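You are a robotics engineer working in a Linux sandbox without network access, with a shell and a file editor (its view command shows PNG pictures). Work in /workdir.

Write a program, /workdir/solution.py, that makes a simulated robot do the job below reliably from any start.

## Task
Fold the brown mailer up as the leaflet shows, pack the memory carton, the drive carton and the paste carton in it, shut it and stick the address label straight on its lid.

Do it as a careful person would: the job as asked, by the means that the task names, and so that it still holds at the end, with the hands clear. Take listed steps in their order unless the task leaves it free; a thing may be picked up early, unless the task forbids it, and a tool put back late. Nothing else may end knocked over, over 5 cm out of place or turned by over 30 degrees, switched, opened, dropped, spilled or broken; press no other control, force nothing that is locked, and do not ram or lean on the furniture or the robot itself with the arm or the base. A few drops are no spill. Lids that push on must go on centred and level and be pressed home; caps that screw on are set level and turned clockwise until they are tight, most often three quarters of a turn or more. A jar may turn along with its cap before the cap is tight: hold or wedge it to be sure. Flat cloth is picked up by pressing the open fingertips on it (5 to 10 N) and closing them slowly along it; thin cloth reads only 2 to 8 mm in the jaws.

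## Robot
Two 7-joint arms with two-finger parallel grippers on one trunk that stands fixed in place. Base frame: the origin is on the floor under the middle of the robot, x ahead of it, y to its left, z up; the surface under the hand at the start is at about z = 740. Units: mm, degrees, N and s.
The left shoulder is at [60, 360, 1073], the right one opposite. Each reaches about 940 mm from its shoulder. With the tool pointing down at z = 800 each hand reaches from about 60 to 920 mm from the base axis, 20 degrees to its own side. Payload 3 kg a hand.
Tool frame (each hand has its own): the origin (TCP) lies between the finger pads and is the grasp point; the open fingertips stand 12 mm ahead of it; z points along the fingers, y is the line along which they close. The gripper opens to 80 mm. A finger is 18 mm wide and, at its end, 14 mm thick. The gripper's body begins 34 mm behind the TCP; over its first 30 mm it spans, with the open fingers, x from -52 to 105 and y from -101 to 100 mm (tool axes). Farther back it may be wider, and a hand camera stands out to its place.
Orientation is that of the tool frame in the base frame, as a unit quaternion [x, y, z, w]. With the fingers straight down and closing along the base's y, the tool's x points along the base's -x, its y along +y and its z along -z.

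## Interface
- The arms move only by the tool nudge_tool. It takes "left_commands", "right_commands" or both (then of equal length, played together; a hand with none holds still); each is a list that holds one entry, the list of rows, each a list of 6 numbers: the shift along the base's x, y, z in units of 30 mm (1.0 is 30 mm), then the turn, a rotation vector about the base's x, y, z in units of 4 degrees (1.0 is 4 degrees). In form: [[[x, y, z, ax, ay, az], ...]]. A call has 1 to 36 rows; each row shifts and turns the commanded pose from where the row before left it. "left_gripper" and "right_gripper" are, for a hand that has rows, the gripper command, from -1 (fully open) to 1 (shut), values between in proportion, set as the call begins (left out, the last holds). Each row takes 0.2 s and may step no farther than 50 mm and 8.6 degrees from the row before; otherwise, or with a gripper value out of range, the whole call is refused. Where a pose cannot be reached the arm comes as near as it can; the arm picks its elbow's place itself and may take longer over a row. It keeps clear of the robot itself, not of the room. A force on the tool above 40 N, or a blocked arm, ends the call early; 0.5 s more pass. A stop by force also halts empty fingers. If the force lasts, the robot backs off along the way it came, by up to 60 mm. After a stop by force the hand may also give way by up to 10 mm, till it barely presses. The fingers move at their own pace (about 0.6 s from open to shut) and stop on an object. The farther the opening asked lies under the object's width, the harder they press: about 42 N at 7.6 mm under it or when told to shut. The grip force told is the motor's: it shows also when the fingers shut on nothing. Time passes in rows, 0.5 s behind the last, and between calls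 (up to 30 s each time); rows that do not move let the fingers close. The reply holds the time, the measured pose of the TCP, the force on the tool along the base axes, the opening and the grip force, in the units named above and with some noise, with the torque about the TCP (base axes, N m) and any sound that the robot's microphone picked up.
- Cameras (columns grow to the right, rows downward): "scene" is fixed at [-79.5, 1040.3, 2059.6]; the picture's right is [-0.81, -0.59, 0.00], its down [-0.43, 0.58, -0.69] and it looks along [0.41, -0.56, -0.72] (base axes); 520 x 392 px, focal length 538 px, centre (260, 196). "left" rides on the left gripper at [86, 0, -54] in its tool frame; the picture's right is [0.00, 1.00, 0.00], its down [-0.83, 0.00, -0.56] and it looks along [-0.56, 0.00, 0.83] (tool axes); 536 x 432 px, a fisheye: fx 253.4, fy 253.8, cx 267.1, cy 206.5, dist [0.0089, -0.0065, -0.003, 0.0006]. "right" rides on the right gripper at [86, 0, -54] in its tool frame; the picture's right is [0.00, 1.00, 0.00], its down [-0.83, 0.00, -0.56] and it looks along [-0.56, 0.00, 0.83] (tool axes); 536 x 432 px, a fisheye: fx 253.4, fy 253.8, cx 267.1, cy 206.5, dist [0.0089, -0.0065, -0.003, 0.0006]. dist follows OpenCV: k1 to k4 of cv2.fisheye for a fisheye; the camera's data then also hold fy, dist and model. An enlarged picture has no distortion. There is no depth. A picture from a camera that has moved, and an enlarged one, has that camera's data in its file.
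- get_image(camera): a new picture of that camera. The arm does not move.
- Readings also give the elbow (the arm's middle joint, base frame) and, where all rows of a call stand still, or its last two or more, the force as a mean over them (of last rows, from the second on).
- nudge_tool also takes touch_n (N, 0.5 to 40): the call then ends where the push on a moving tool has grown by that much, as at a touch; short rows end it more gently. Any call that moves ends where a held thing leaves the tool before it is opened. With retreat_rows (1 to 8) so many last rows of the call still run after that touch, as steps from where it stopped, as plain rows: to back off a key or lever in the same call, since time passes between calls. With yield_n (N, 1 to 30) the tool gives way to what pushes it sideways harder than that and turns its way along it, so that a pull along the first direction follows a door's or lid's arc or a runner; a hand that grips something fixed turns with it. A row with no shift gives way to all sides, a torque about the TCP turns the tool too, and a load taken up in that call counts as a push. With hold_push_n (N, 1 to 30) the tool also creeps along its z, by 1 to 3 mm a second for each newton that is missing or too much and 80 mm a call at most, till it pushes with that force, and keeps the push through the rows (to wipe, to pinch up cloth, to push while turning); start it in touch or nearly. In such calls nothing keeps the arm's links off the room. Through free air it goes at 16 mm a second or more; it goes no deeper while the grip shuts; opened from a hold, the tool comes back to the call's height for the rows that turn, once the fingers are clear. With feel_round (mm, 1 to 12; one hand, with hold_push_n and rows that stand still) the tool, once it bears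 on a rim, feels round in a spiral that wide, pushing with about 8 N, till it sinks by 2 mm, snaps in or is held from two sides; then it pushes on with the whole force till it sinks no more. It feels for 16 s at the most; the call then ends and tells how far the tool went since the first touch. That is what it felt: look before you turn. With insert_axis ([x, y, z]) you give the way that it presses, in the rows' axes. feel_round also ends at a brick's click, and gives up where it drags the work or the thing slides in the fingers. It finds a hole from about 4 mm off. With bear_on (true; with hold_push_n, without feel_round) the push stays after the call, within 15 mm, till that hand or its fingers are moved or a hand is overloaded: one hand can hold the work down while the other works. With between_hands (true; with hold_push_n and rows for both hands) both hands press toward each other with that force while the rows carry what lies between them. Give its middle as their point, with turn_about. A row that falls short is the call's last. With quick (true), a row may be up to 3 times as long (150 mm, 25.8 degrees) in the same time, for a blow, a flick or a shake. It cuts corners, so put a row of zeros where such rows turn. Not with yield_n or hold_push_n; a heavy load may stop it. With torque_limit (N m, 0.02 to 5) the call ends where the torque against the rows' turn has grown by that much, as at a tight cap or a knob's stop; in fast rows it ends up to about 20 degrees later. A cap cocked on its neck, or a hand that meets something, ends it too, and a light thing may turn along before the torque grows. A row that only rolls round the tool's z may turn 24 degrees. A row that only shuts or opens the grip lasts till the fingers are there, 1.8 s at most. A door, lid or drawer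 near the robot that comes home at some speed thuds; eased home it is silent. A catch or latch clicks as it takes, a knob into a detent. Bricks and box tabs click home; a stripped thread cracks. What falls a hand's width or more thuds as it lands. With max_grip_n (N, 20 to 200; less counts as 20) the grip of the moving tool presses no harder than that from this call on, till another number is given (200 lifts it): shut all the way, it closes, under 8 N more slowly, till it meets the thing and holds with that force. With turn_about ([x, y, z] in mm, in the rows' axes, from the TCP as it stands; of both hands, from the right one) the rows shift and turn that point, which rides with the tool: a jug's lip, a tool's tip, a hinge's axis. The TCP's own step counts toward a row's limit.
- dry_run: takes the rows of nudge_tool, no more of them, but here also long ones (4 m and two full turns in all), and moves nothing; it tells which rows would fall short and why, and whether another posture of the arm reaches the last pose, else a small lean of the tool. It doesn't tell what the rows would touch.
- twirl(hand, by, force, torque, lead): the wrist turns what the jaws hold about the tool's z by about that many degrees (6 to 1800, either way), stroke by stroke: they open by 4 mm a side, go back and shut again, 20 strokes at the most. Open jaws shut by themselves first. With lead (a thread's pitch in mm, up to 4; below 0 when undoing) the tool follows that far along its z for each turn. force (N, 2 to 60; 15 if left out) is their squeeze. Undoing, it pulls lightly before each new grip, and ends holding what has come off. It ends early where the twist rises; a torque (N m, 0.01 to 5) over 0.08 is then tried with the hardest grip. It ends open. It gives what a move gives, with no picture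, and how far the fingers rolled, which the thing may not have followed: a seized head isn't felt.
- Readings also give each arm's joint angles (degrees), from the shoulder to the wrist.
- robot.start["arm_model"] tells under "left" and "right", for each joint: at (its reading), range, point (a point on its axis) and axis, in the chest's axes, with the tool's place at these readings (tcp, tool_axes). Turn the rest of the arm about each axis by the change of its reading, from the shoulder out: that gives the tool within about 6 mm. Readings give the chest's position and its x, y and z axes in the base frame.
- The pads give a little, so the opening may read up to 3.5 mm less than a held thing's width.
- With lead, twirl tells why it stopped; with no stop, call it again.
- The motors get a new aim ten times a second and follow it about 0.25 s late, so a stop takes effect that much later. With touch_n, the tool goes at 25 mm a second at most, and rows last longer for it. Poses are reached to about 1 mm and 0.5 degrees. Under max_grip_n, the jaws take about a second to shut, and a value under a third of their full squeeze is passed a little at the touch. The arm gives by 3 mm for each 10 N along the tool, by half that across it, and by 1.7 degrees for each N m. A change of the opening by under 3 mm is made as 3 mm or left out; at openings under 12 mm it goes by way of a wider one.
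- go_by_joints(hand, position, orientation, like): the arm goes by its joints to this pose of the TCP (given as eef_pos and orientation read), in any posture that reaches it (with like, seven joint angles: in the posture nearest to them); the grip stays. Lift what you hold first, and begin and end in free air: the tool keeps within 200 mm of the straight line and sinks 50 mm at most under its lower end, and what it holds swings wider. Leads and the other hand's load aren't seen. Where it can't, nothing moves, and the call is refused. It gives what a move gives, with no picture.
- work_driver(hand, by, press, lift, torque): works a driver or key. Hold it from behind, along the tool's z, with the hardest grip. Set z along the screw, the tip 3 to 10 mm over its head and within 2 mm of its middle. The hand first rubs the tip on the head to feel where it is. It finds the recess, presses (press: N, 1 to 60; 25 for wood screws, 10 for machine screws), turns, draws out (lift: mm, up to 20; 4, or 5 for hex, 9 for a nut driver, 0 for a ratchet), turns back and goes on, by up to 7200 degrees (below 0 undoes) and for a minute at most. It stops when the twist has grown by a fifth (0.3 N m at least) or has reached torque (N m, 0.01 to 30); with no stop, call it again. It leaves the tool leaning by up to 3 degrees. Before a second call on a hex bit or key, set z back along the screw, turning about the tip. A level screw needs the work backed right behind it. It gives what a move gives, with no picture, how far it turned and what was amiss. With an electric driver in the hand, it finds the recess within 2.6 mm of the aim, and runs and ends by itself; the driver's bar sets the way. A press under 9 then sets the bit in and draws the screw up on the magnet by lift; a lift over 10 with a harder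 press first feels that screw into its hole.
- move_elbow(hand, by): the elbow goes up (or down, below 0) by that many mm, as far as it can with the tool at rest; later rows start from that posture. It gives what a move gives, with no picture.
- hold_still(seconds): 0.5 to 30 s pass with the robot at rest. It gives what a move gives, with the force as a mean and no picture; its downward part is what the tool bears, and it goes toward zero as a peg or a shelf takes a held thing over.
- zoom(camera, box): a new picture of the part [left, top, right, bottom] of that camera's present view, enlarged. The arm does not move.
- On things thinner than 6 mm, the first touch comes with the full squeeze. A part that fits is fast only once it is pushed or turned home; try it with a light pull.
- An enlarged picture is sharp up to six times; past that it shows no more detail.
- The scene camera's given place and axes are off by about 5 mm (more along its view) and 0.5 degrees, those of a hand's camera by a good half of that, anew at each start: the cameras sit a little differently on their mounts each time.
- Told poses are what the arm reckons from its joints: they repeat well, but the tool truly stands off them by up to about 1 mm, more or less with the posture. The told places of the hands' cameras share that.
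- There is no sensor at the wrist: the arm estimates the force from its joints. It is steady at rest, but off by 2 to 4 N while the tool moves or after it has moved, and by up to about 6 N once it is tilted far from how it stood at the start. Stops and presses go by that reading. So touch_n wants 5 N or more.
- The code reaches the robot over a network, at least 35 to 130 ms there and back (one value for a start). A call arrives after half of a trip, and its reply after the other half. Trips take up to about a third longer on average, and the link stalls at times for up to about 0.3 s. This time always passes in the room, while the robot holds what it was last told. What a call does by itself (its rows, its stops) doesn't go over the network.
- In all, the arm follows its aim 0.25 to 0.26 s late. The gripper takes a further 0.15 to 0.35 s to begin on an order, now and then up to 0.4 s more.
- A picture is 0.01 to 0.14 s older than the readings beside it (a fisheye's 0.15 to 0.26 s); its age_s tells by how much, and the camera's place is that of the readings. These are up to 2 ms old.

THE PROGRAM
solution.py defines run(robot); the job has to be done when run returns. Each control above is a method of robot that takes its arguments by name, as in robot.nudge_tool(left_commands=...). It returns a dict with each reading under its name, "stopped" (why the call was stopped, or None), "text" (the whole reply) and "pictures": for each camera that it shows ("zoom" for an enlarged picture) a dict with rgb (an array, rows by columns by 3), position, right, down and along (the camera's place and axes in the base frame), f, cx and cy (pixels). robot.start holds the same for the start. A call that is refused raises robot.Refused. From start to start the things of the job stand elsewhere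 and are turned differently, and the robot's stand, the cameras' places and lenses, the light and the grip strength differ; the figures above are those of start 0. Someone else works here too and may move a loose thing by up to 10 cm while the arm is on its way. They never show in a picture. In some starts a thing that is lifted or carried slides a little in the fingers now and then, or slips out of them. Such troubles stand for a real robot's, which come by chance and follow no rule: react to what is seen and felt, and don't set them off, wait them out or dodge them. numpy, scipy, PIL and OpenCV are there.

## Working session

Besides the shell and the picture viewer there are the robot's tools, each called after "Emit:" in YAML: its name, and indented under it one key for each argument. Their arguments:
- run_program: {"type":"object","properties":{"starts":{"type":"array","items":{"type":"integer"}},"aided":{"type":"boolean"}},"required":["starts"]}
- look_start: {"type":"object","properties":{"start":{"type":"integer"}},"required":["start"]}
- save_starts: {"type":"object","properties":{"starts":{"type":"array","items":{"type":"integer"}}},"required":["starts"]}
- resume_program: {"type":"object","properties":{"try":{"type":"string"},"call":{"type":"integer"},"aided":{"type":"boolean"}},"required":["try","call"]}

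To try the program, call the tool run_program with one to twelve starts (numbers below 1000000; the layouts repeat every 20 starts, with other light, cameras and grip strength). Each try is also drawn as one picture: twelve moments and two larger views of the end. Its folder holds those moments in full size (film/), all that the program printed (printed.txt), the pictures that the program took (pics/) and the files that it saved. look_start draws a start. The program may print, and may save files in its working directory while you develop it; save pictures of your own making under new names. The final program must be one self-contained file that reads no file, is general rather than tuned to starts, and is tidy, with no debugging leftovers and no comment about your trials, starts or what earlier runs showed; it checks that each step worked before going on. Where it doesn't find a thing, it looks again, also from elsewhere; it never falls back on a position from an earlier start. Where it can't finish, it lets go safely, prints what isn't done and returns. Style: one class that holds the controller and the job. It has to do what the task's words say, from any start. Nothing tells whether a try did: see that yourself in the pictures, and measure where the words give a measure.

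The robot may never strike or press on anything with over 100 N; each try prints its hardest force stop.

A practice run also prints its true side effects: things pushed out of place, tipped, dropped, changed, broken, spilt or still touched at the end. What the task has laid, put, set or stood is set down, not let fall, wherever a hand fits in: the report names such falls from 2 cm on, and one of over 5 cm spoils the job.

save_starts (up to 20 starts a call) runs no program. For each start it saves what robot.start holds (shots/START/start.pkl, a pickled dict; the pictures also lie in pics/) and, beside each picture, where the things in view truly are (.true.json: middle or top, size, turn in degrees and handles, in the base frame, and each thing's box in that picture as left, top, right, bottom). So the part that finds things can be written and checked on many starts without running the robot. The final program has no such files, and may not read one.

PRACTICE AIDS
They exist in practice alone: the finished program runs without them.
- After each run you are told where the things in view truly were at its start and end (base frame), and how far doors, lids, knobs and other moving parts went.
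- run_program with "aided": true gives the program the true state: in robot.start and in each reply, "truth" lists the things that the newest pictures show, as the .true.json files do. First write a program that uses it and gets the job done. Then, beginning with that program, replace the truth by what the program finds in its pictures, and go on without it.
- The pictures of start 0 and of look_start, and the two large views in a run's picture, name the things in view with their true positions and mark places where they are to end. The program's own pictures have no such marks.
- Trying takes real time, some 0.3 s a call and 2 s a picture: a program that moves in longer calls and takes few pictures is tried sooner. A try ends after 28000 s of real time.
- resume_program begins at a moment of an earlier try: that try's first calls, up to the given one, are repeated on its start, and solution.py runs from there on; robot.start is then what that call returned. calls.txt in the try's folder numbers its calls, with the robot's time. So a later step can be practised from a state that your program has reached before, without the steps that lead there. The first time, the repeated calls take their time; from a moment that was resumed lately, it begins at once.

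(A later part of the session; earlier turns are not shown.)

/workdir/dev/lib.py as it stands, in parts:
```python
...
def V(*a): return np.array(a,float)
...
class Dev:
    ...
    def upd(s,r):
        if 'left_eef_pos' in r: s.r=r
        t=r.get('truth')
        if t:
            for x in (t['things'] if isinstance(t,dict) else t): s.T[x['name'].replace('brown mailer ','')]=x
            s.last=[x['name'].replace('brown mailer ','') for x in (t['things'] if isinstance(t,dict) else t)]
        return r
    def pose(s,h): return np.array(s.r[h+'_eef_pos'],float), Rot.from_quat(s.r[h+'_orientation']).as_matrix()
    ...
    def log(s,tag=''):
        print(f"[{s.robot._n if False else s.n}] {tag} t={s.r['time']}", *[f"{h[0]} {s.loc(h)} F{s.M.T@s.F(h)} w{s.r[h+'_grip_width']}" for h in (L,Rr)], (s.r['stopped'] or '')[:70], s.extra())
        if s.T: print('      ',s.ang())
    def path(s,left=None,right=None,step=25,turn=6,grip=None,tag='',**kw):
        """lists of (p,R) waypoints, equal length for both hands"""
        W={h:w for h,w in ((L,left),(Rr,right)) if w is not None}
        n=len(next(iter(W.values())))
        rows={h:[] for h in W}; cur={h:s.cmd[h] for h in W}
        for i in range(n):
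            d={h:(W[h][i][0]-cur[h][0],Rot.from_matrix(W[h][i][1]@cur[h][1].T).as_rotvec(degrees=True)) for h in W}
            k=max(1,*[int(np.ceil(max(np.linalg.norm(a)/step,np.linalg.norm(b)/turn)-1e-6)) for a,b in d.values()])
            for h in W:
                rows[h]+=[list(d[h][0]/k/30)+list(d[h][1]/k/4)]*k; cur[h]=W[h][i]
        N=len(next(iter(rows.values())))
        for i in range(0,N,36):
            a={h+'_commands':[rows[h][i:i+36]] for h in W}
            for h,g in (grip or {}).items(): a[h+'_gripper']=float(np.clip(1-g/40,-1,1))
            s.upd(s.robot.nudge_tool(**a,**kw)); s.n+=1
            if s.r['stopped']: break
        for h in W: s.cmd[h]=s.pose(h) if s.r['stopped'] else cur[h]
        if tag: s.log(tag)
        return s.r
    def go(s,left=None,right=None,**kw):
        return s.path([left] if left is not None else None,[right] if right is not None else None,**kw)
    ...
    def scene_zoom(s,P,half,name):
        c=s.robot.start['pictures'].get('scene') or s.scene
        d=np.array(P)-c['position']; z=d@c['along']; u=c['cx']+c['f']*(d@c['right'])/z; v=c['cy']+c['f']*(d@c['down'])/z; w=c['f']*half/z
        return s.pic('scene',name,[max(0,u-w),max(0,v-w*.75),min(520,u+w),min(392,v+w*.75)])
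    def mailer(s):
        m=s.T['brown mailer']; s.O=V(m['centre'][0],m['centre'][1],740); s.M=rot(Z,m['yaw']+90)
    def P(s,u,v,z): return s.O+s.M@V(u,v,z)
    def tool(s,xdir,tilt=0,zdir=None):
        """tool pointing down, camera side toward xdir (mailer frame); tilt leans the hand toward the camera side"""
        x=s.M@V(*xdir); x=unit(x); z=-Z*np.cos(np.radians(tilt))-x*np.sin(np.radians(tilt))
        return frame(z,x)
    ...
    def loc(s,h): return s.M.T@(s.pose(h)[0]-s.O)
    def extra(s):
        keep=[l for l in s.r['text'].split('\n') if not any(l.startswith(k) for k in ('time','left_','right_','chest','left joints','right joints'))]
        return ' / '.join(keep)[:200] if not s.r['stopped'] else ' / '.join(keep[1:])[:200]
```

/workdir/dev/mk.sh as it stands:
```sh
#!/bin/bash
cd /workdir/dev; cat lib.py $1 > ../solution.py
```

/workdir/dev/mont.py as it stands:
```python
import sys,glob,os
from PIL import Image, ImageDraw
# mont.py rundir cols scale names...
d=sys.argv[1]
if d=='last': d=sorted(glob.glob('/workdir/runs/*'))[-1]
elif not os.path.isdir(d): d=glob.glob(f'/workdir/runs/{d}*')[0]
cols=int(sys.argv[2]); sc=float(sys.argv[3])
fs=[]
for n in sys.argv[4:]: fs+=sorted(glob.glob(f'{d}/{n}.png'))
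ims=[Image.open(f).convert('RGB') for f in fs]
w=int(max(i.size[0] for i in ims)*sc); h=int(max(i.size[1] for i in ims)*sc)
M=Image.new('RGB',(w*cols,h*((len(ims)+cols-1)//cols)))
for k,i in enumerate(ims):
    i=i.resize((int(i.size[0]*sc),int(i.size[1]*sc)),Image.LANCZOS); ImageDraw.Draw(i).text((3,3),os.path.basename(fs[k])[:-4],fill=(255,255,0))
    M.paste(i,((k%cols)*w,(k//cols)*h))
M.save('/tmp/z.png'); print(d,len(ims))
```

Emit:
run_program:
  starts: [14]
  aided: true

```text
start 14: the program ran to its end; ended at 14 s after 9 calls; force stops 0; side effects: parcel is still touched; picture: runs/005_start14/film.png
truly, at the start (base frame, mm): brown mailer middle [451.0, 35.0, 741.0], turned -82.0 degrees; memory carton middle [798.0, -246.0, 748.0], turned 85.0 degrees; brown mailer inside top [455.0, 36.0, 743.0], turned -82.0 degrees; drive carton middle [484.0, -247.0, 748.0], turned 158.0 degrees; paste carton middle [646.0, -228.0, 748.0], turned -40.0 degrees; address label middle [600.0, 312.0, 815.0], turned -72.0 degrees; brown mailer right inner wall middle [481.0, -169.0, 741.0], turned to 0.0 degrees (shut 90.0, open 0.0); brown mailer left lid wing middle [613.0, 172.0, 741.0], turned to 0.0 degrees (shut 90.0, open 0.0); brown mailer left back ear middle [522.0, 167.0, 741.0], turned to 0.0 degrees (shut 90.0, open 0.0); label feeder middle [639.0, 325.0, 777.0], turned -72.0 degrees; brown mailer right wall top middle [475.0, -133.0, 741.0], turned to 0.0 degrees (shut 90.0, open 0.0); brown mailer lid middle [629.0, 61.0, 741.0], turned to -0.0 degrees (shut 90.0, open 0.0); brown mailer back wall middle [541.0, 48.0, 741.0], turned to -0.0 degrees (shut 90.0, open 0.0); brown mailer tuck flap middle [713.0, 73.0, 741.0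], turned to -0.0 degrees (shut 90.0, open 0.0); brown mailer right outer wall middle [470.0, -96.0, 741.0], turned to -0.0 degrees (shut 90.0, open 0.0); brown mailer left outer wall middle [432.0, 166.0, 741.0], turned to -0.0 degrees (shut 90.0, open 0.0)
truly, at the end (base frame, mm): brown mailer middle [452.0, 34.0, 741.0], turned -82.0 degrees; memory carton middle [798.0, -246.0, 748.0], turned 85.0 degrees; brown mailer inside top [456.0, 35.0, 743.0], turned -82.0 degrees; drive carton middle [484.0, -247.0, 748.0], turned 158.0 degrees; paste carton middle [646.0, -228.0, 748.0], turned -40.0 degrees; address label middle [600.0, 312.0, 815.0], turned -72.0 degrees; brown mailer left inner wall middle [422.0, 238.0, 742.0], turned to 0.1 degrees (shut 90.0, open 0.0); brown mailer right outer wall middle [471.0, -97.0, 741.0], turned to 0.0 degrees (shut 90.0, open 0.0); brown mailer left wall top middle [427.0, 202.0, 742.0], turned to -0.1 degrees (shut 90.0, open 0.0); brown mailer right front ear middle [381.0, -98.0, 742.0], turned to 0.0 degrees (shut 90.0, open 0.0); brown mailer right back ear middle [558.0, -72.0, 742.0], turned to 0.0 degrees (shut 90.0, open 0.0); brown mailer front wall middle [363.0, 21.0, 742.0], turned to 0.0 degrees (shut 90.0, open 0.0); brown mailer back wall middle [542.0, 47.0, 741.0], turned to 0.0 degrees (shut 90.0, open 0.0); brown mailer right wall top middle [477.0, -134.0, 742.0], turned to -0.0 degrees (shut 90.0, open 0.0); brown mailer left outer wall middle [433.0, 165.0, 742.0], turned to 0.3 degrees (shut 90.0, open 0.0); brown mailer right inner wall middle [482.0, -170.0, 742.0], turned to -0.0 degrees (shut 90.0, open 0.0)
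truly, parts that move: brown mailer right inner wall turns from 90 (shut) to 0 (open) degrees: 0 at the start, 0 to 0 on the way, -0 at the end; brown mailer left lid wing turns from 90 (shut) to 0 (open) degrees: 0 at the start, 0 to 0 on the way, 0 at the end; brown mailer left back ear turns from 90 (shut) to 0 (open) degrees: 0 at the start, 0 to 0 on the way, 0 at the end; brown mailer right wall top turns from 90 (shut) to 0 (open) degrees: 0 at the start, 0 to 0 on the way, -0 at the end; brown mailer lid turns from 90 (shut) to 0 (open) degrees: -0 at the start, -0 to -0 on the way, -0 at the end; brown mailer back wall turns from 90 (shut) to 0 (open) degrees: -0 at the start, -0 to -0 on the way, 0 at the end; brown mailer tuck flap turns from 90 (shut) to 0 (open) degrees: -0 at the start, -0 to -0 on the way, -0 at the end; brown mailer right outer wall turns from 90 (shut) to 0 (open) degrees: -0 at the start, -0 to -0 on the way, 0 at the end
[2] near t=4.7 l [ -0.4 259.8  17. ] F[-0.6  1.5  1.6] w0.0 r [  0.2 -59.8  22.1] F[-1.   1.4 -0.2] w0.0  
       BW=-0 FW=-0 LIW=0 LOW=-0 LWT=0 RBE=0 RFE=-0 RIW=0 ROW=-0 RWT=0 | M [451.0, 35.0, 741.0] -82.0 t0
[3] hold t=6.1 l [ -0.2 260.3  13.2] F[1.6 0.6 1.8] w0.0 r [  0.1 -60.1  17.7] F[-5.5 -1.5 16.7] w0.0  
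       BW=0 FW=0 LIW=-0 LOW=-0 LWT=-0 RBE=0 RFE=0 RIW=-0 ROW=0 RWT=-0 | M [451.0, 35.0, 741.0] -82.0 t0
[4] edge t=8.0 l [  0.  248.   12.8] F[0.1 7.9 0.7] w0.0 r [  0.3 -60.3  17.7] F[-5.1 -2.1 16.3] w0.0  
       BW=0 FW=0 LIW=0 LOW=-0 LWT=0 RBE=0 RFE=0 RIW=-0 ROW=0 RWT=-0 | M [451.0, 35.0, 741.0] -82.0 t0
[5] a3 t=9.2 l [  0.1 246.9  20.2] F[-0.3  8.2  0.9] w0.0 r [  0.9 -61.1  17.5] F[-4.4 -2.8 16. ] w0.0  
       BW=0 FW=0 LIW=1 LOW=2 LWT=1 RBE=0 RFE=0 RIW=-0 ROW=0 RWT=-0 | M [452.0, 34.0, 741.0] -82.0 t0
[6] a6 t=10.3 l [  0.  245.8  27.7] F[-1.1  6.7 -0.2] w0.0 r [  0.9 -61.1  17.5] F[-4.4 -2.6 16.4] w0.0  
       BW=0 FW=0 LIW=4 LOW=2 LWT=5 RBE=0 RFE=0 RIW=-0 ROW=0 RWT=-0 | M [452.0, 34.0, 741.0] -82.0 t0
[7] a12 t=11.9 l [ -0.  243.5  42.1] F[1.3 4.4 1.3] w0.0 r [  1.  -61.1  17.5] F[-4.  -2.7 15.7] w0.0  
       BW=0 FW=0 LIW=6 LOW=5 LWT=7 RBE=0 RFE=0 RIW=-0 ROW=0 RWT=-0 | M [452.0, 34.0, 741.0] -82.0 t0
[8] a20 t=13.8 l [  0.3 236.3  60.6] F[ 0.5 -1.2  0. ] w0.0 r [  1.  -61.1  17.5] F[-3.8 -2.4 15.6] w0.0  
       BW=0 FW=0 LIW=0 LOW=0 LWT=-0 RBE=0 RFE=0 RIW=-0 ROW=0 RWT=-0 | M [452.0, 34.0, 741.0] -82.0 t0
```

```bash
cd /workdir; python3 dev/mont.py last 1 1 'a?'
```

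```text
/workdir/runs/005_start14 1
```

View /tmp/z.png

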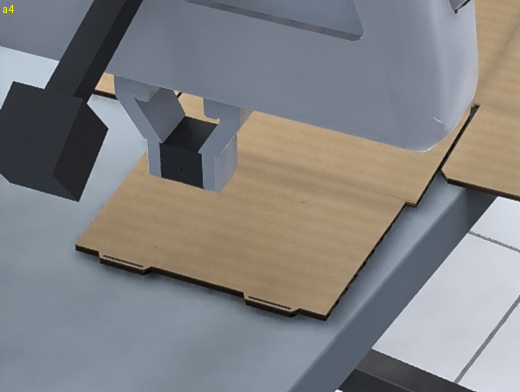

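```bash
cd /workdir/dev; cat > e3.py <<'E'
def run(robot):
    d=Dev(robot); d.mailer()
    RL=d.tool((-1,0,0)); RR=d.tool((1,-.01,0),15)
    d.go(right=(d.P(40,-90,150),d.tool((0,-1,0))),step=45,turn=8)
    d.go(left=(d.P(-142,80,100),RL),right=(d.P(40,-90,100),RR),grip={L:0,Rr:0},step=45,turn=8)
    d.go(left=(d.P(-142,80,17),RL),right=(d.P(40,-90,22),RR),tag='near')
    d.go(left=(d.P(-142,80,12.5),RL),right=(d.P(40,-90,10.5),RR),step=3,tag='hold')
    def pt(a,r=69.5,press=3,drop=0):
        t=np.radians(a); return (d.P(-56.5-(r*np.cos(t)+9-press),80,12.5+r*np.sin(t)-drop),RL)
    d.go(left=pt(0),step=2,tag='edge')
    d.path(left=[pt(a) for a in (5,10,15,20)],step=3,tag='a20')
    d.path(left=[pt(a,press=3+(a-20)*.1,drop=(a-20)*.4) for a in (25,30,35,40,45)],step=4,tag='a45')
    def push(a,r=55):
        t=np.radians(a); p=V(-56.5-r*np.cos(t)-1.5*np.sin(t)-9,80,1.5+r*np.sin(t)-1.5*np.cos(t)+12)
        if a<90: p=V(-56.5-69.5*np.cos(t)-10.5,80,69.5*np.sin(t)-4)
        return (d.P(*p),RL)
    d.path(left=[push(a) for a in (50,55,60)],step=6,tag='a60')
    d.path(left=[push(a) for a in (50,40,30)],step=8,tag='back30')
    for top in (80,100,120,140,160):
        d.path(left=[push(a) for a in range(40,top+1,10)],step=12,tag=f'a{top}')
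        d.path(left=[push(a) for a in range(top-10,29,-10)],step=12,tag=f'back')
    d.robot.hold_still(seconds=10); d.upd(d.robot.hold_still(seconds=1)); d.log('10s')
    d.scene_zoom(d.P(-50,50,30),150,'a0')
E
./mk.sh e3.py
```

```text
(no output)
```

Emit:
run_program:
  starts: [5]
  aided: true

```text
start 5: the program ran to its end; ended at 68 s after 22 calls; force stops 0; side effects: parcel is still touched; parcel right side is still touched; picture: runs/006_start5/film.png
truly, at the start (base frame, mm): brown mailer middle [457.0, 1.0, 741.0], turned -67.0 degrees; memory carton middle [296.0, -202.0, 748.0], turned -76.0 degrees; brown mailer inside top [461.0, 3.0, 743.0], turned -67.0 degrees; drive carton middle [434.0, -274.0, 748.0], turned 169.0 degrees; paste carton middle [679.0, -125.0, 748.0], turned -44.0 degrees; address label middle [501.0, 359.0, 815.0], turned -75.0 degrees; leaflet middle [859.0, 75.0, 873.0], turned -96.0 degrees; brown mailer tuck flap middle [701.0, 105.0, 741.0], turned to -0.0 degrees (shut 90.0, open 0.0); brown mailer left lid wing middle [578.0, 174.0, 741.0], turned to 0.0 degrees (shut 90.0, open 0.0); brown mailer lid middle [622.0, 71.0, 741.0], turned to -0.0 degrees (shut 90.0, open 0.0); brown mailer right inner wall middle [538.0, -189.0, 741.0], turned to 0.0 degrees (shut 90.0, open 0.0); brown mailer left back ear middle [492.0, 146.0, 741.0], turned to 0.0 degrees (shut 90.0, open 0.0); brown mailer back wall middle [540.0, 36.0, 741.0], turned to -0.0 degrees (shut 90.0, open 0.0); brown mailer right wall top middle [524.0, -155.0, 741.0], turned to 0.0 degrees (shut 90.0, open 0.0); brown mailer right lid wing middle [666.0, -32.0, 741.0], turned to 0.0 degrees (shut 90.0, open 0.0);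 label feeder middle [541.0, 370.0, 777.0], turned -75.0 degrees
truly, at the end (base frame, mm): brown mailer middle [459.0, 2.0, 741.0], turned -67.0 degrees; memory carton middle [296.0, -202.0, 748.0], turned -76.0 degrees; brown mailer inside top [462.0, 4.0, 743.0], turned -67.0 degrees; drive carton middle [434.0, -274.0, 748.0], turned 169.0 degrees; paste carton middle [679.0, -125.0, 748.0], turned -44.0 degrees; address label middle [501.0, 359.0, 815.0], turned -75.0 degrees; brown mailer right outer wall middle [510.0, -120.0, 741.0], turned to 0.0 degrees (shut 90.0, open 0.0); brown mailer right back ear middle [588.0, -74.0, 742.0], turned to 0.0 degrees (shut 90.0, open 0.0); brown mailer left front ear middle [330.0, 78.0, 742.0], turned to -0.0 degrees (shut 90.0, open 0.0); brown mailer right wall top middle [525.0, -154.0, 742.0], turned to -0.0 degrees (shut 90.0, open 0.0); brown mailer front wall middle [376.0, -33.0, 742.0], turned to 0.2 degrees (shut 90.0, open 0.0); brown mailer back wall middle [542.0, 37.0, 741.0], turned to 0.0 degrees (shut 90.0, open 0.0); brown mailer right inner wall middle [539.0, -188.0, 742.0], turned to -0.0 degrees (shut 90.0, open 0.0); brown mailer right front ear middle [423.0, -143.0, 742.0], turned to -0.0 degrees (shut 90.0, open 0.0); brown mailer right lid wing middle [668.0, -31.0, 741.0], turned to 0.0 degrees (shut 90.0, open 0.0); brown mailer left outer wall middle [407.0, 124.0, 742.0], turned to -0.0 degrees (shut 90.0, open 0.0)
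truly, parts that move: brown mailer tuck flap turns from 90 (shut) to 0 (open) degrees: -0 at the start, -0 to -0 on the way, -0 at the end; brown mailer left lid wing turns from 90 (shut) to 0 (open) degrees: 0 at the start, 0 to 0 on the way, 0 at the end; brown mailer lid turns from 90 (shut) to 0 (open) degrees: -0 at the start, -0 to -0 on the way, -0 at the end; brown mailer right inner wall turns from 90 (shut) to 0 (open) degrees: 0 at the start, 0 to 0 on the way, -0 at the end; brown mailer left back ear turns from 90 (shut) to 0 (open) degrees: 0 at the start, 0 to 0 on the way, -0 at the end; brown mailer back wall turns from 90 (shut) to 0 (open) degrees: -0 at the start, -0 to -0 on the way, 0 at the end; brown mailer right wall top turns from 90 (shut) to 0 (open) degrees: 0 at the start, 0 to 0 on the way, -0 at the end; brown mailer right lid wing turns from 90 (shut) to 0 (open) degrees: 0 at the start, 0 to 0 on the way, 0 at the end
1] F[1.7 0.4 1.4] w0.0 r [ 40.5 -90.4  17.2] F[-6.2 -2.4 16.8] w0.0  
       BW=0 FW=0 LFE=-0 LOW=-0 RBE=0 RFE=0 RIW=-0 RLW=0 ROW=0 RWT=-0 | M [458.0, 2.0, 741.0] -67.0 t0
[10] a80 t=22.7 l [-78.9  79.9  64.5] F[0.3 0.1 0.2] w0.0 r [ 40.6 -90.4  17.2] F[-6.4 -2.7 17.1] w0.0  
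       BW=0 FW=0 LFE=-0 LOW=-0 LWT=-0 RBE=0 RFE=0 RIW=-0 ROW=0 RWT=-0 | M [458.0, 2.0, 741.0] -67.0 t0
[11] back t=25.2 l [-126.7   79.6   30.6] F[ 0.9 -0.1  1.6] w0.0 r [ 40.6 -90.4  17.2] F[-5.8 -2.6 16.5] w0.0  
       BW=0 FW=0 LFE=-0 LOW=-0 RBE=0 RFE=0 RIW=-0 RLW=0 ROW=0 RWT=-0 | M [458.0, 2.0, 741.0] -67.0 t0
[12] a100 t=28.4 l [-56.8  79.9  68.8] F[-0.5  0.5  1.2] w0.0 r [ 40.7 -90.4  17.2] F[-6.  -2.6 16.8] w0.0  
       BW=0 FW=0 LFE=-0 LOW=-0 LWT=-0 RBE=0 RFE=0 RIW=-0 ROW=0 RWT=-0 | M [458.0, 2.0, 741.0] -67.0 t0
[13] back t=31.6 l [-126.9   79.2   31. ] F[0.7 0.4 1.4] w0.0 r [ 40.8 -90.4  17.2] F[-5.3 -2.3 16.5] w0.0  
       BW=0 FW=0 LFE=-0 LOW=-0 RBE=0 RFE=0 RIW=-0 RLW=0 ROW=0 RWT=-0 | M [458.0, 2.0, 741.0] -67.0 t0
[14] a120 t=35.1 l [-38.6  79.4  62. ] F[ 0.2 -0.4  1.6] w0.0 r [ 40.8 -90.3  17.2] F[-5.3 -2.4 16.5] w0.0  
       BW=0 FW=0 LFE=-0 LOW=-0 LWT=-0 RBE=0 RFE=0 RIW=-0 ROW=0 RWT=-0 | M [458.0, 2.0, 741.0] -67.0 t0
[15] back t=38.8 l [-126.8   79.8   30.5] F[ 1.  -0.2  0.5] w0.0 r [ 40.9 -90.5  17. ] F[-5.1 -2.3 16.5] w0.0  
       BW=0 FW=0 LFE=-0 LOW=-0 RBE=0 RFE=0 RIW=-0 RLW=0 ROW=0 RWT=-0 | M [459.0, 2.0, 741.0] -67.0 t0
[16] a140 t=42.7 l [-23.6  79.6  49.8] F[-0.2 -0.9  0. ] w0.0 r [ 41.  -90.5  17. ] F[-4.9 -2.3 16.1] w0.0  
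       BW=0 FW=0 LBE=-0 LFE=-0 LOW=-0 LWT=-0 RBE=0 RIW=-0 ROW=0 RWT=-0 | M [459.0, 2.0, 741.0] -67.0 t0
[17] back t=46.7 l [-126.7   79.3   30.5] F[0.8 0.8 0.5] w0.0 r [ 41.  -90.4  17. ] F[-4.1 -2.  15.5] w0.0  
       BW=0 FW=0 LFE=-0 LOW=-0 RBE=0 RFE=0 RIW=-0 RLW=0 ROW=0 RWT=-0 | M [459.0, 2.0, 741.0] -67.0 t0
[18] a160 t=51.1 l [-13.4  79.1  33.8] F[0.7 0.4 2. ] w0.0 r [ 41.1 -90.5  17. ] F[-4.7 -2.7 16. ] w0.0  
       BW=0 FW=0 LBE=-0 LFE=-0 LOW=-0 LWT=-0 RBE=0 RIW=-0 ROW=0 RWT=-0 | M [459.0, 2.0, 741.0] -67.0 t0
[19] back t=55.4 l [-126.5   79.3   30.8] F[1.8 0.6 0.9] w0.0 r [ 41.1 -90.5  17. ] F[-4.8 -2.4 16.6] w0.0  
       BW=0 FW=0 LFE=-0 LOW=-0 RBE=0 RFE=-0 RIW=-0 RLW=0 ROW=0 RWT=-0 | M [459.0, 2.0, 741.0] -67.0 t0
[19] 10s t=67.5 l [-126.6   79.5   30.7] F[1.5 0.5 1.1] w0.0 r [ 41.3 -90.4  17. ] F[-3.9 -2.4 15.7] w0.0  
       BW=0 FW=0 LFE=-0 LOW=-0 RBE=0 RFE=-0 RIW=-0 RLW=0 ROW=0 RWT=-0 | M [459.0, 2.0, 741.0] -67.0 t0
```

```bash
cd /workdir; python3 dev/mont.py last 1 1 'a?'
```

```text
/workdir/runs/006_start5 1
```

View /tmp/z.png

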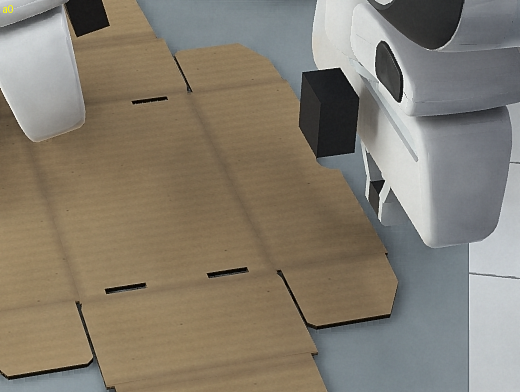

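```bash
cd /workdir; head -16 runs/006*/printed.txt | cut -c1-170
```

```text
[3] near t=8.4 l [-140.6   79.3   17.5] F[-0.2  0.2  0.6] w0.0 r [ 39.5 -90.2  20.5] F[-0.7 -0.1  0.4] w0.0  
       BW=-0 FW=0 LFE=-0 LOW=-0 RBE=0 RFE=-0 RIW=0 RLW=0 ROW=-0 RWT=0 | M [457.0, 1.0, 741.0] -67.0 t0
[4] hold t=9.8 l [-141.3   80.2   13.2] F[0.4 0.1 0.4] w0.0 r [ 39.5 -90.5  17.1] F[-9.5 -2.7 18.1] w0.0  
       BW=0 FW=0 LFE=-0 LOW=-0 RBE=0 RFE=0 RIW=-0 RLW=0 ROW=0 RWT=-0 | M [457.0, 1.0, 741.0] -67.0 t0
[5] edge t=11.3 l [-131.8   80.2   13. ] F[-1.1  0.2  0.6] w0.0 r [ 39.8 -90.5  17.1] F[-8.1 -3.  17.5] w0.0  
       BW=0 FW=0 LFE=-0 LOW=-0 RBE=0 RFE=0 RIW=-0 RLW=0 ROW=0 RWT=-0 | M [458.0, 1.0, 742.0] -67.0 t0
[6] a20 t=14.3 l [-127.3   80.    36.5] F[-0.1  0.4 -0.3] w0.0 r [ 40.2 -90.5  17.2] F[-7.  -2.6 16.8] w0.0  
       BW=0 FW=0 LFE=-0 LOW=-0 RBE=0 RFE=0 RIW=-0 RLW=0 ROW=0 RWT=-0 | M [458.0, 2.0, 741.0] -67.0 t0
[7] a45 t=16.8 l [-109.1   80.    51.8] F[-0.7 -0.3 -0.7] w0.0 r [ 40.4 -90.5  17.2] F[-6.8 -2.8 17. ] w0.0  
       BW=0 FW=0 LFE=-0 LOW=-0 RBE=0 RFE=0 RIW=-0 RLW=0 ROW=0 RWT=-0 | M [458.0, 2.0, 741.0] -67.0 t0
[8] a60 t=18.4 l [-101.2   79.1   56.2] F[-0.1  0.3  0.3] w0.0 r [ 40.4 -90.5  17.2] F[-6.9 -3.2 16.9] w0.0  
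       BW=0 FW=0 LFE=-0 LOW=-0 RBE=0 RFE=0 RIW=-0 RLW=0 ROW=0 RWT=-0 | M [458.0, 2.0, 741.0] -67.0 t0
[9] back30 t=20.1 l [-126.3   79.    31.1] F[1.7 0.4 1.4] w0.0 r [ 40.5 -90.4  17.2] F[-6.2 -2.4 16.8] w0.0  
       BW=0 FW=0 LFE=-0 LOW=-0 RBE=0 RFE=0 RIW=-0 RLW=0 ROW=0 RWT=-0 | M [458.0, 2.0, 741.0] -67.0 t0
[10] a80 t=22.7 l [-78.9  79.9  64.5] F[0.3 0.1 0.2] w0.0 r [ 40.6 -90.4  17.2] F[-6.4 -2.7 17.1] w0.0  
       BW=0 FW=0 LFE=-0 LOW=-0 LWT=-0 RBE=0 RFE=0 RIW=-0 ROW=0 RWT=-0 | M [458.0, 2.0, 741.0] -67.0 t0
```

```bash
cd /workdir/dev; cat > e3.py <<'E'
def run(robot):
    d=Dev(robot); d.mailer()
    RL=d.tool((-1,0,0)); RR=d.tool((1,-.01,0),10)
    d.go(right=(d.P(40,-90,150),d.tool((0,-1,0))),step=45,turn=8)
    d.go(left=(d.P(-142,80,100),RL),right=(d.P(40,-90,100),RR),grip={L:0,Rr:0},step=45,turn=8)
    d.go(left=(d.P(-142,80,17),RL),right=(d.P(40,-90,22),RR))
    d.go(left=(d.P(-142,80,12),RL),right=(d.P(40,-90,9.5),RR),step=4,tag='hold')
    d.go(left=(d.P(-120,80,12),RL),step=2,touch_n=5,tag='edge')
    r0=-56.5-d.loc(L)[0]-9
    def pt(a,r=r0,press=2,drop=0):
        t=np.radians(a); return (d.P(-56.5-(r*np.cos(t)+9-press),80,12+r*np.sin(t)-drop),RL)
    d.go(left=pt(0),step=2,tag='press')
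    d.path(left=[pt(a) for a in (5,10,15,20)],step=3,tag='a20')
    d.path(left=[pt(a,press=2+(a-20)*.1,drop=(a-20)*.4) for a in (25,30,35,40,45)],step=4,tag='a45')
    if d.T['front wall']['now']<20: return
    def push(a,r=55):
        t=np.radians(a); p=V(-56.5-r*np.cos(t)-1.5*np.sin(t)-9,80,1.5+r*np.sin(t)-1.5*np.cos(t)+12)
        if a<90: p=V(-56.5-69.5*np.cos(t)-10.5,80,69.5*np.sin(t)-4)
        return (d.P(*p),RL)
    d.path(left=[push(a) for a in (50,55,60)],step=6,tag='a60')
    d.path(left=[push(a) for a in (50,40,30)],step=8,tag='back30')
    for top in (90,120,150):
        d.path(left=[push(a) for a in range(45,top+1,15)],step=20,tag=f'a{top}')
        d.path(left=[push(a) for a in range(top-15,29,-15)],step=20,tag=f'back')
    d.upd(d.robot.hold_still(seconds=8)); d.log('8s')
    d.scene_zoom(d.P(-50,50,30),150,'a0')
E
./mk.sh e3.py
```

```text
(no output)
```

Emit:
run_program:
  starts: [5]
  aided: true

```text
start 5: the program ran to its end; ended at 32 s after 10 calls; force stops 3, the hardest at 49 N; side effects: parcel is still touched; picture: runs/007_start5/film.png
truly, at the start (base frame, mm): brown mailer middle [457.0, 1.0, 741.0], turned -67.0 degrees; memory carton middle [296.0, -202.0, 748.0], turned -76.0 degrees; brown mailer inside top [461.0, 3.0, 743.0], turned -67.0 degrees; drive carton middle [434.0, -274.0, 748.0], turned 169.0 degrees; paste carton middle [679.0, -125.0, 748.0], turned -44.0 degrees; address label middle [501.0, 359.0, 815.0], turned -75.0 degrees; leaflet middle [859.0, 75.0, 873.0], turned -96.0 degrees; brown mailer tuck flap middle [701.0, 105.0, 741.0], turned to -0.0 degrees (shut 90.0, open 0.0); brown mailer left lid wing middle [578.0, 174.0, 741.0], turned to 0.0 degrees (shut 90.0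, open 0.0); brown mailer lid middle [622.0, 71.0, 741.0], turned to -0.0 degrees (shut 90.0, open 0.0); brown mailer right inner wall middle [538.0, -189.0, 741.0], turned to 0.0 degrees (shut 90.0, open 0.0); brown mailer left back ear middle [492.0, 146.0, 741.0], turned to 0.0 degrees (shut 90.0, open 0.0); brown mailer back wall middle [540.0, 36.0, 741.0], turned to -0.0 degrees (shut 90.0, open 0.0); brown mailer right wall top middle [524.0, -155.0, 741.0], turned to 0.0 degrees (shut 90.0, open 0.0); brown mailer right lid wing middle [666.0, -32.0, 741.0], turned to 0.0 degrees (shut 90.0, open 0.0); label feeder middle [541.0, 370.0, 777.0], turned -75.0 degrees
truly, at the end (base frame, mm): brown mailer middle [455.0, 0.0, 741.0], turned -67.0 degrees; memory carton middle [296.0, -202.0, 748.0], turned -76.0 degrees; brown mailer inside top [459.0, 1.0, 743.0], turned -67.0 degrees; drive carton middle [434.0, -274.0, 748.0], turned 169.0 degrees; paste carton middle [679.0, -125.0, 748.0], turned -44.0 degrees; address label middle [501.0, 359.0, 815.0], turned -75.0 degrees; brown mailer right back ear middle [585.0, -75.0, 742.0], turned to 0.0 degrees (shut 90.0, open 0.0); brown mailer right outer wall middle [508.0, -122.0, 742.0], turned to 0.0 degrees (shut 90.0, open 0.0); brown mailer left outer wall middle [403.0, 121.0, 742.0], turned to 0.1 degrees (shut 90.0, open 0.0); brown mailer left back ear middle [489.0, 145.0, 742.0], turned to 0.1 degrees (shut 90.0, open 0.0); brown mailer right wall top middle [523.0, -156.0, 742.0], turned to 0.0 degrees (shut 90.0, open 0.0); brown mailer back wall middle [539.0, 36.0, 741.0], turned to 0.0 degrees (shut 90.0, open 0.0); brown mailer left wall top middle [388.0, 156.0, 742.0], turned to -0.0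 degrees (shut 90.0, open 0.0); brown mailer right inner wall middle [537.0, -190.0, 742.0], turned to 0.0 degrees (shut 90.0, open 0.0); brown mailer left inner wall middle [373.0, 189.0, 742.0], turned to -0.0 degrees (shut 90.0, open 0.0); brown mailer left front ear middle [326.0, 75.0, 742.0], turned to 0.0 degrees (shut 90.0, open 0.0)
truly, parts that move: brown mailer tuck flap turns from 90 (shut) to 0 (open) degrees: -0 at the start, -0 to -0 on the way, -0 at the end; brown mailer left lid wing turns from 90 (shut) to 0 (open) degrees: 0 at the start, 0 to 0 on the way, 0 at the end; brown mailer lid turns from 90 (shut) to 0 (open) degrees: -0 at the start, -0 to -0 on the way, -0 at the end; brown mailer right inner wall turns from 90 (shut) to 0 (open) degrees: 0 at the start, 0 to 0 on the way, 0 at the end; brown mailer left back ear turns from 90 (shut) to 0 (open) degrees: 0 at the start, 0 to 0.1 on the way, 0.1 at the end; brown mailer back wall turns from 90 (shut) to 0 (open) degrees: -0 at the start, -0 to -0 on the way, 0 at the end; brown mailer right wall top turns from 90 (shut) to 0 (open) degrees: 0 at the start, 0 to 0 on the way, 0 at the end; brown mailer right lid wing turns from 90 (shut) to 0 (open) degrees: 0 at the start, 0 to 0 on the way, -0 at the end
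[4] hold t=9.0 l [ 8.6 74.5 94.3] F[-0.3  0.6  1. ] w0.0 r [ 38.7 -90.4  25.1] F[-0.7 -1.2  0.2] w0.0  
       BW=-0 LBE=0 LFE=-0 LOW=-0 LWT=0 RBE=0 RFE=-0 RIW=0 ROW=-0 RWT=0 | M [457.0, 1.0, 741.0] -67.0 t0
[5] edge t=11.8 l [30.  75.2 94.1] F[-0.6  0.3  0.4] w0.0 r [ 38.9 -90.5  25.4] F[-0.6 -1.2  0.3] w0.0  
       BW=-0 LBE=0 LOW=-0 LWT=0 RBE=0 RFE=-0 RIW=0 RLW=0 ROW=-0 RWT=0 | M [457.0, 1.0, 741.0] -67.0 t0
[7] press t=21.2 l [96.9 73.2 94.7] F[0.7 0.9 0.2] w0.0 r [ 44.4 -94.7  27.7] F[-0.7  0.9  1. ] w3.6 stopped in row 6 (right hand): the force on the tool passed its limit  stopped in row 6 (right hand): the force on the tool passed its limit at 40 N (the readings are from after the stop); the commanded pose is now the measured one
       BW=-0 LBE=0 LLW=0 L=-0 RBE=0 RFE=-0 RIW=0 RLW=0 ROW=-0 RWT=0 | M [457.0, 1.0, 741.0] -67.0 t0
[9] a20 t=30.6 l [36.6 78.8 15.2] F[ 1.2 -2.3  1.6] w7.4 r [ 44.9 -95.   27.3] F[-0.1  1.  -0.4] w0.0 stopped in row 5 (left hand): the force on the tool passed its limit a stopped in row 5 (left hand): the force on the tool passed its limit at 43 N (the readings are from after the stop); the commanded pose is now the measured one
       BW=0 LBE=0 LFE=0 LOW=0 LWT=-0 RBE=0 RIW=-0 RLW=-0 ROW=-0 RWT=0 | M [455.0, 2.0, 742.0] -67.0 t0
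[10] a45 t=32.2 l [35.8 79.  15. ] F[ 0.1 -0.3  0.8] w0.0 r [ 44.9 -94.9  27.3] F[-0.9 -0.4 -0.7] w0.0 stopped in row 6 (left hand): the force on the tool passed its limit a stopped in row 6 (left hand): the force on the tool passed its limit at 49 N (the readings are from after the stop); the commanded pose is now the measured one
       BW=0 LBE=0 LFE=0 LIW=-0 LOW=0 LWT=-0 RBE=0 RIW=0 ROW=0 RWT=0 | M [455.0, 0.0, 741.0] -67.0 t0
```

```bash
cd /workdir; head -12 $(ls -d runs/* | tail -1)/printed.txt | cut -c1-170
```

```text
[4] hold t=9.0 l [ 8.6 74.5 94.3] F[-0.3  0.6  1. ] w0.0 r [ 38.7 -90.4  25.1] F[-0.7 -1.2  0.2] w0.0  
       BW=-0 LBE=0 LFE=-0 LOW=-0 LWT=0 RBE=0 RFE=-0 RIW=0 ROW=-0 RWT=0 | M [457.0, 1.0, 741.0] -67.0 t0
[5] edge t=11.8 l [30.  75.2 94.1] F[-0.6  0.3  0.4] w0.0 r [ 38.9 -90.5  25.4] F[-0.6 -1.2  0.3] w0.0  
       BW=-0 LBE=0 LOW=-0 LWT=0 RBE=0 RFE=-0 RIW=0 RLW=0 ROW=-0 RWT=0 | M [457.0, 1.0, 741.0] -67.0 t0
[7] press t=21.2 l [96.9 73.2 94.7] F[0.7 0.9 0.2] w0.0 r [ 44.4 -94.7  27.7] F[-0.7  0.9  1. ] w3.6 stopped in row 6 (right hand): the force on the tool passed its limit
       BW=-0 LBE=0 LLW=0 L=-0 RBE=0 RFE=-0 RIW=0 RLW=0 ROW=-0 RWT=0 | M [457.0, 1.0, 741.0] -67.0 t0
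[9] a20 t=30.6 l [36.6 78.8 15.2] F[ 1.2 -2.3  1.6] w7.4 r [ 44.9 -95.   27.3] F[-0.1  1.  -0.4] w0.0 stopped in row 5 (left hand): the force on the tool passed its limit
       BW=0 LBE=0 LFE=0 LOW=0 LWT=-0 RBE=0 RIW=-0 RLW=-0 ROW=-0 RWT=0 | M [455.0, 2.0, 742.0] -67.0 t0
[10] a45 t=32.2 l [35.8 79.  15. ] F[ 0.1 -0.3  0.8] w0.0 r [ 44.9 -94.9  27.3] F[-0.9 -0.4 -0.7] w0.0 stopped in row 6 (left hand): the force on the tool passed its limi
       BW=0 LBE=0 LFE=0 LIW=-0 LOW=0 LWT=-0 RBE=0 RIW=0 ROW=0 RWT=0 | M [455.0, 0.0, 741.0] -67.0 t0
```

```bash
cd /workdir; ls runs/007*/film; cat runs/007*/calls.txt; python3 dev/mont.py last 3 1 'film/0[0-5]*'
```

```text
00_0s.png
01_0s.png
02_6s.png
03_6s.png
04_12s.png
05_12s.png
06_20s.png
07_20s.png
08_29s.png
09_29s.png
10_32s.png
11_32s.png
1 3.7 s nudge_tool
2 6.3 s nudge_tool
3 7.7 s nudge_tool
4 9.0 s nudge_tool
5 11.8 s nudge_tool
6 19.5 s nudge_tool
7 21.2 s nudge_tool
8 29.0 s nudge_tool
9 30.6 s nudge_tool
10 32.2 s nudge_tool
/workdir/runs/007_start5 6
```

View /tmp/z.png

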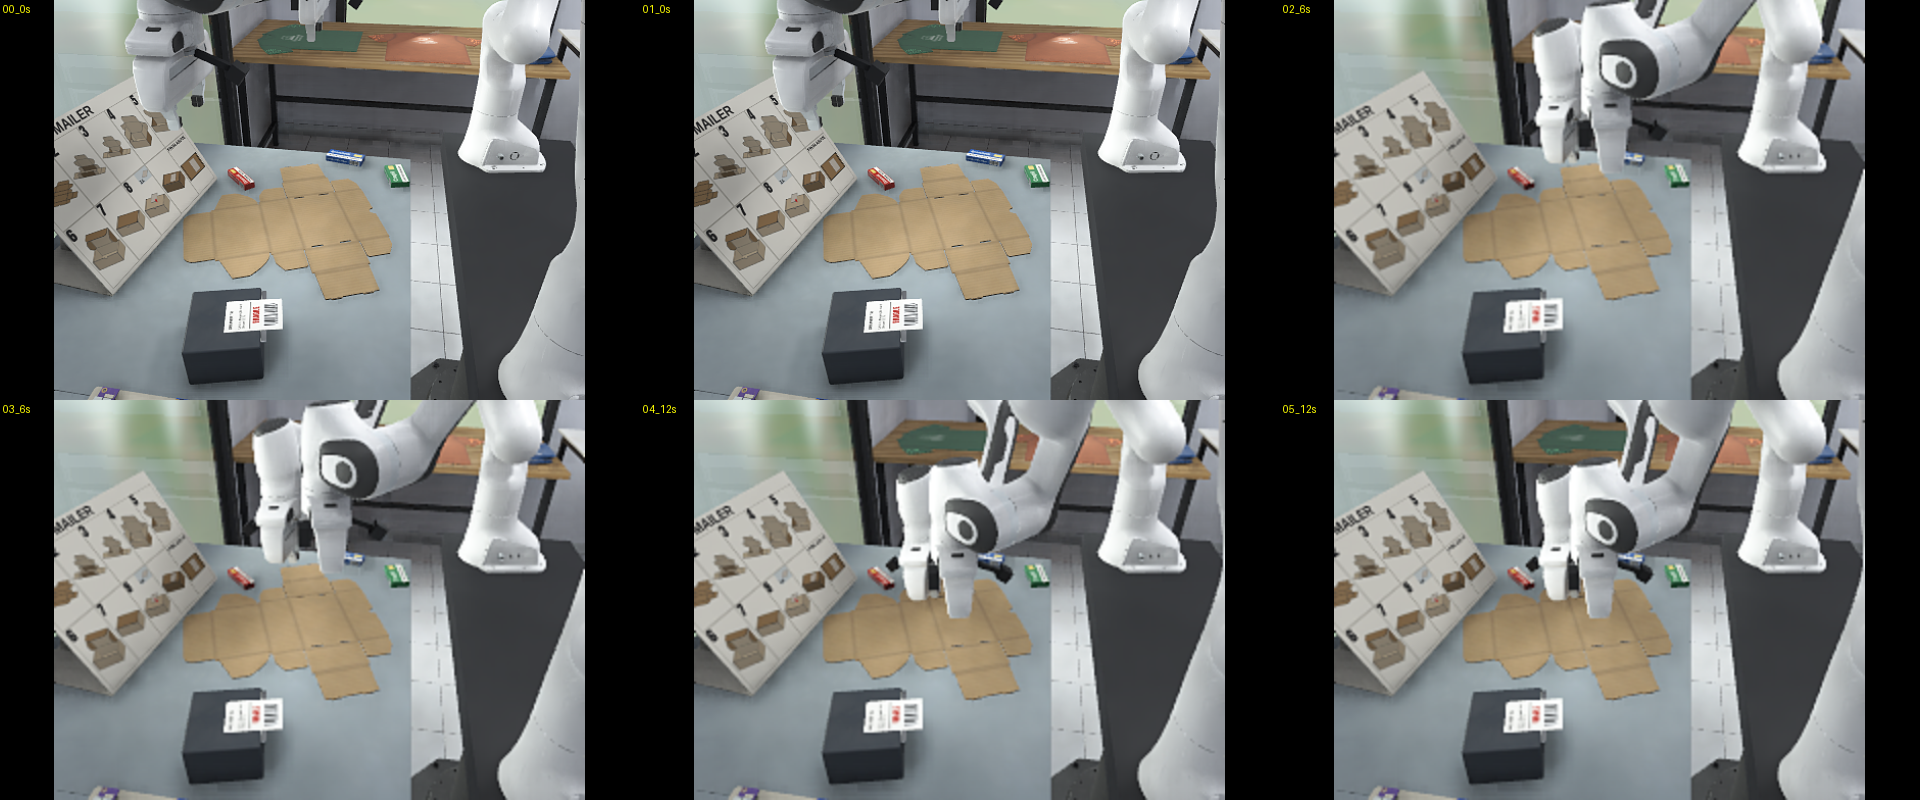

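```bash
cd /workdir/dev; python3 - <<'E'
s=open('lib.py').read()
s=s.replace("""        for h in W: s.cmd[h]=s.pose(h) if s.r['stopped'] else cur[h]
""","""        for h in W:
            err=np.linalg.norm(s.pose(h)[0]-cur[h][0]); short=s.extra()
            s.cmd[h]=s.pose(h) if s.r['stopped'] or short else cur[h]
            if not s.r['stopped'] and (short or err>12): print('  !!',h,'err',round(err,1),short)
""")
s=s.replace("return ' / '.join(keep)[:200] if not s.r['stopped'] else ' / '.join(keep[1:])[:200]","return ' / '.join(k for k in keep if not k.startswith('stopped'))[:400]")
open('lib.py','w').write(s)
s=open('e3.py').read()
s=s.replace("d.go(right=(d.P(40,-90,150),d.tool((0,-1,0))),step=45,turn=8)","d.go(left=(d.P(-142,80,100),RL),right=(d.P(40,-170,150),d.tool((0,-1,0))),step=45,turn=8)")
s=s.replace("(1,-.01,0),10","(1,-.01,0),15").replace("d.P(40,-90,9.5)","d.P(40,-90,10)")
open('e3.py','w').write(s)
E
./mk.sh e3.py
```

```text
(no output)
```

Emit:
run_program:
  starts: [5]
  aided: true

```text
start 5: the program ran to its end; ended at 18 s after 8 calls; force stops 0; side effects: parcel is still touched; picture: runs/008_start5/film.png
truly, at the start (base frame, mm): brown mailer middle [457.0, 1.0, 741.0], turned -67.0 degrees; memory carton middle [296.0, -202.0, 748.0], turned -76.0 degrees; brown mailer inside top [461.0, 3.0, 743.0], turned -67.0 degrees; drive carton middle [434.0, -274.0, 748.0], turned 169.0 degrees; paste carton middle [679.0, -125.0, 748.0], turned -44.0 degrees; address label middle [501.0, 359.0, 815.0], turned -75.0 degrees; leaflet middle [859.0, 75.0, 873.0], turned -96.0 degrees; brown mailer tuck flap middle [701.0, 105.0, 741.0], turned to -0.0 degrees (shut 90.0, open 0.0); brown mailer left lid wing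 middle [578.0, 174.0, 741.0], turned to 0.0 degrees (shut 90.0, open 0.0); brown mailer lid middle [622.0, 71.0, 741.0], turned to -0.0 degrees (shut 90.0, open 0.0); brown mailer right inner wall middle [538.0, -189.0, 741.0], turned to 0.0 degrees (shut 90.0, open 0.0); brown mailer left back ear middle [492.0, 146.0, 741.0], turned to 0.0 degrees (shut 90.0, open 0.0); brown mailer back wall middle [540.0, 36.0, 741.0], turned to -0.0 degrees (shut 90.0, open 0.0); brown mailer right wall top middle [524.0, -155.0, 741.0], turned to 0.0 degrees (shut 90.0, open 0.0); brown mailer right lid wing middle [666.0, -32.0, 741.0], turned to 0.0 degrees (shut 90.0, open 0.0); label feeder middle [541.0, 370.0, 777.0], turned -75.0 degrees
truly, at the end (base frame, mm): brown mailer middle [458.0, 1.0, 741.0], turned -67.0 degrees; memory carton middle [296.0, -202.0, 748.0], turned -76.0 degrees; brown mailer inside top [461.0, 3.0, 743.0], turned -67.0 degrees; drive carton middle [434.0, -274.0, 748.0], turned 169.0 degrees; paste carton middle [679.0, -125.0, 748.0], turned -44.0 degrees; address label middle [501.0, 359.0, 815.0], turned -75.0 degrees; brown mailer right outer wall middle [510.0, -121.0, 742.0], turned to 0.0 degrees (shut 90.0, open 0.0); brown mailer right back ear middle [587.0, -74.0, 742.0], turned to 0.0 degrees (shut 90.0, open 0.0); brown mailer left front ear middle [328.0, 76.0, 742.0], turned to 0.0 degrees (shut 90.0, open 0.0); brown mailer right wall top middle [525.0, -155.0, 742.0], turned to -0.0 degrees (shut 90.0, open 0.0); brown mailer front wall middle [375.0, -34.0, 742.0], turned to 0.0 degrees (shut 90.0, open 0.0); brown mailer back wall middle [541.0, 37.0, 741.0], turned to 0.0 degrees (shut 90.0, open 0.0); brown mailer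 right inner wall middle [539.0, -189.0, 742.0], turned to -0.0 degrees (shut 90.0, open 0.0); brown mailer right front ear middle [423.0, -144.0, 742.0], turned to 0.0 degrees (shut 90.0, open 0.0); brown mailer left outer wall middle [405.0, 123.0, 742.0], turned to 0.0 degrees (shut 90.0, open 0.0); brown mailer right lid wing middle [667.0, -31.0, 742.0], turned to 0.0 degrees (shut 90.0, open 0.0)
truly, parts that move: brown mailer tuck flap turns from 90 (shut) to 0 (open) degrees: -0 at the start, -0 to -0 on the way, -0 at the end; brown mailer left lid wing turns from 90 (shut) to 0 (open) degrees: 0 at the start, 0 to 0 on the way, 0 at the end; brown mailer lid turns from 90 (shut) to 0 (open) degrees: -0 at the start, -0 to -0 on the way, -0 at the end; brown mailer right inner wall turns from 90 (shut) to 0 (open) degrees: 0 at the start, 0 to 0 on the way, -0 at the end; brown mailer left back ear turns from 90 (shut) to 0 (open) degrees: 0 at the start, 0 to 0 on the way, 0 at the end; brown mailer back wall turns from 90 (shut) to 0 (open) degrees: -0 at the start, -0 to -0 on the way, 0 at the end; brown mailer right wall top turns from 90 (shut) to 0 (open) degrees: 0 at the start, 0 to 0 on the way, -0 at the end; brown mailer right lid wing turns from 90 (shut) to 0 (open) degrees: 0 at the start, 0 to 0 on the way, 0 at the end
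[4] hold t=9.9 l [-142.3   79.7   12.1] F[-1.  1.  4.] w0.0 r [ 40.3 -90.3  17.1] F[-8.6 -0.9 21. ] w0.0  
       BW=0 FW=0 LFE=-0 LOW=-0 RBE=0 RFE=0 RIW=-0 RLW=0 ROW=0 RWT=-0 | M [458.0, 1.0, 741.0] -67.0 t0
[5] edge t=10.9 l [-141.    79.3   12.1] F[3.9 0.2 3.7] w0.0 r [ 40.4 -90.4  17.4] F[-0.8  1.2  1.8] w0.0 stopped in row 2 (left hand): the force on the tool changed by as much 
       BW=0 FW=0 LFE=-0 LOW=0 RBE=0 RFE=0 RIW=-0 RLW=0 ROW=0 RWT=-0 | M [458.0, 1.0, 741.0] -67.0 t0
[6] press t=11.9 l [-140.6   79.5   12.1] F[-1.4 -1.   3.5] w0.0 r [ 40.4 -90.4  17.4] F[-0.3  1.2  1.1] w0.0  
       BW=0 FW=0 LFE=-0 LOW=0 RBE=0 RFE=0 RIW=-0 RLW=0 ROW=0 RWT=-0 | M [458.0, 1.0, 741.0] -67.0 t0
[7] a20 t=15.6 l [-135.7   80.    36.6] F[ 0.8  0.  -0.2] w0.0 r [ 40.3 -90.3  17.4] F[-1.   1.5  1. ] w0.0  
       BW=0 FW=0 LFE=0 LOW=0 RBE=0 RFE=0 RIW=-0 RLW=0 ROW=0 RWT=-0 | M [458.0, 1.0, 741.0] -67.0 t0
[8] a45 t=18.1 l [-115.9   79.7   54. ] F[ 0.3  0.2 -0.5] w0.0 r [ 40.3 -90.3  17.4] F[-1.1  1.2  1.6] w0.0  
       BW=0 FW=0 LFE=0 LOW=0 RBE=0 RFE=0 RIW=-0 RLW=0 ROW=0 RWT=-0 | M [458.0, 1.0, 741.0] -67.0 t0
```

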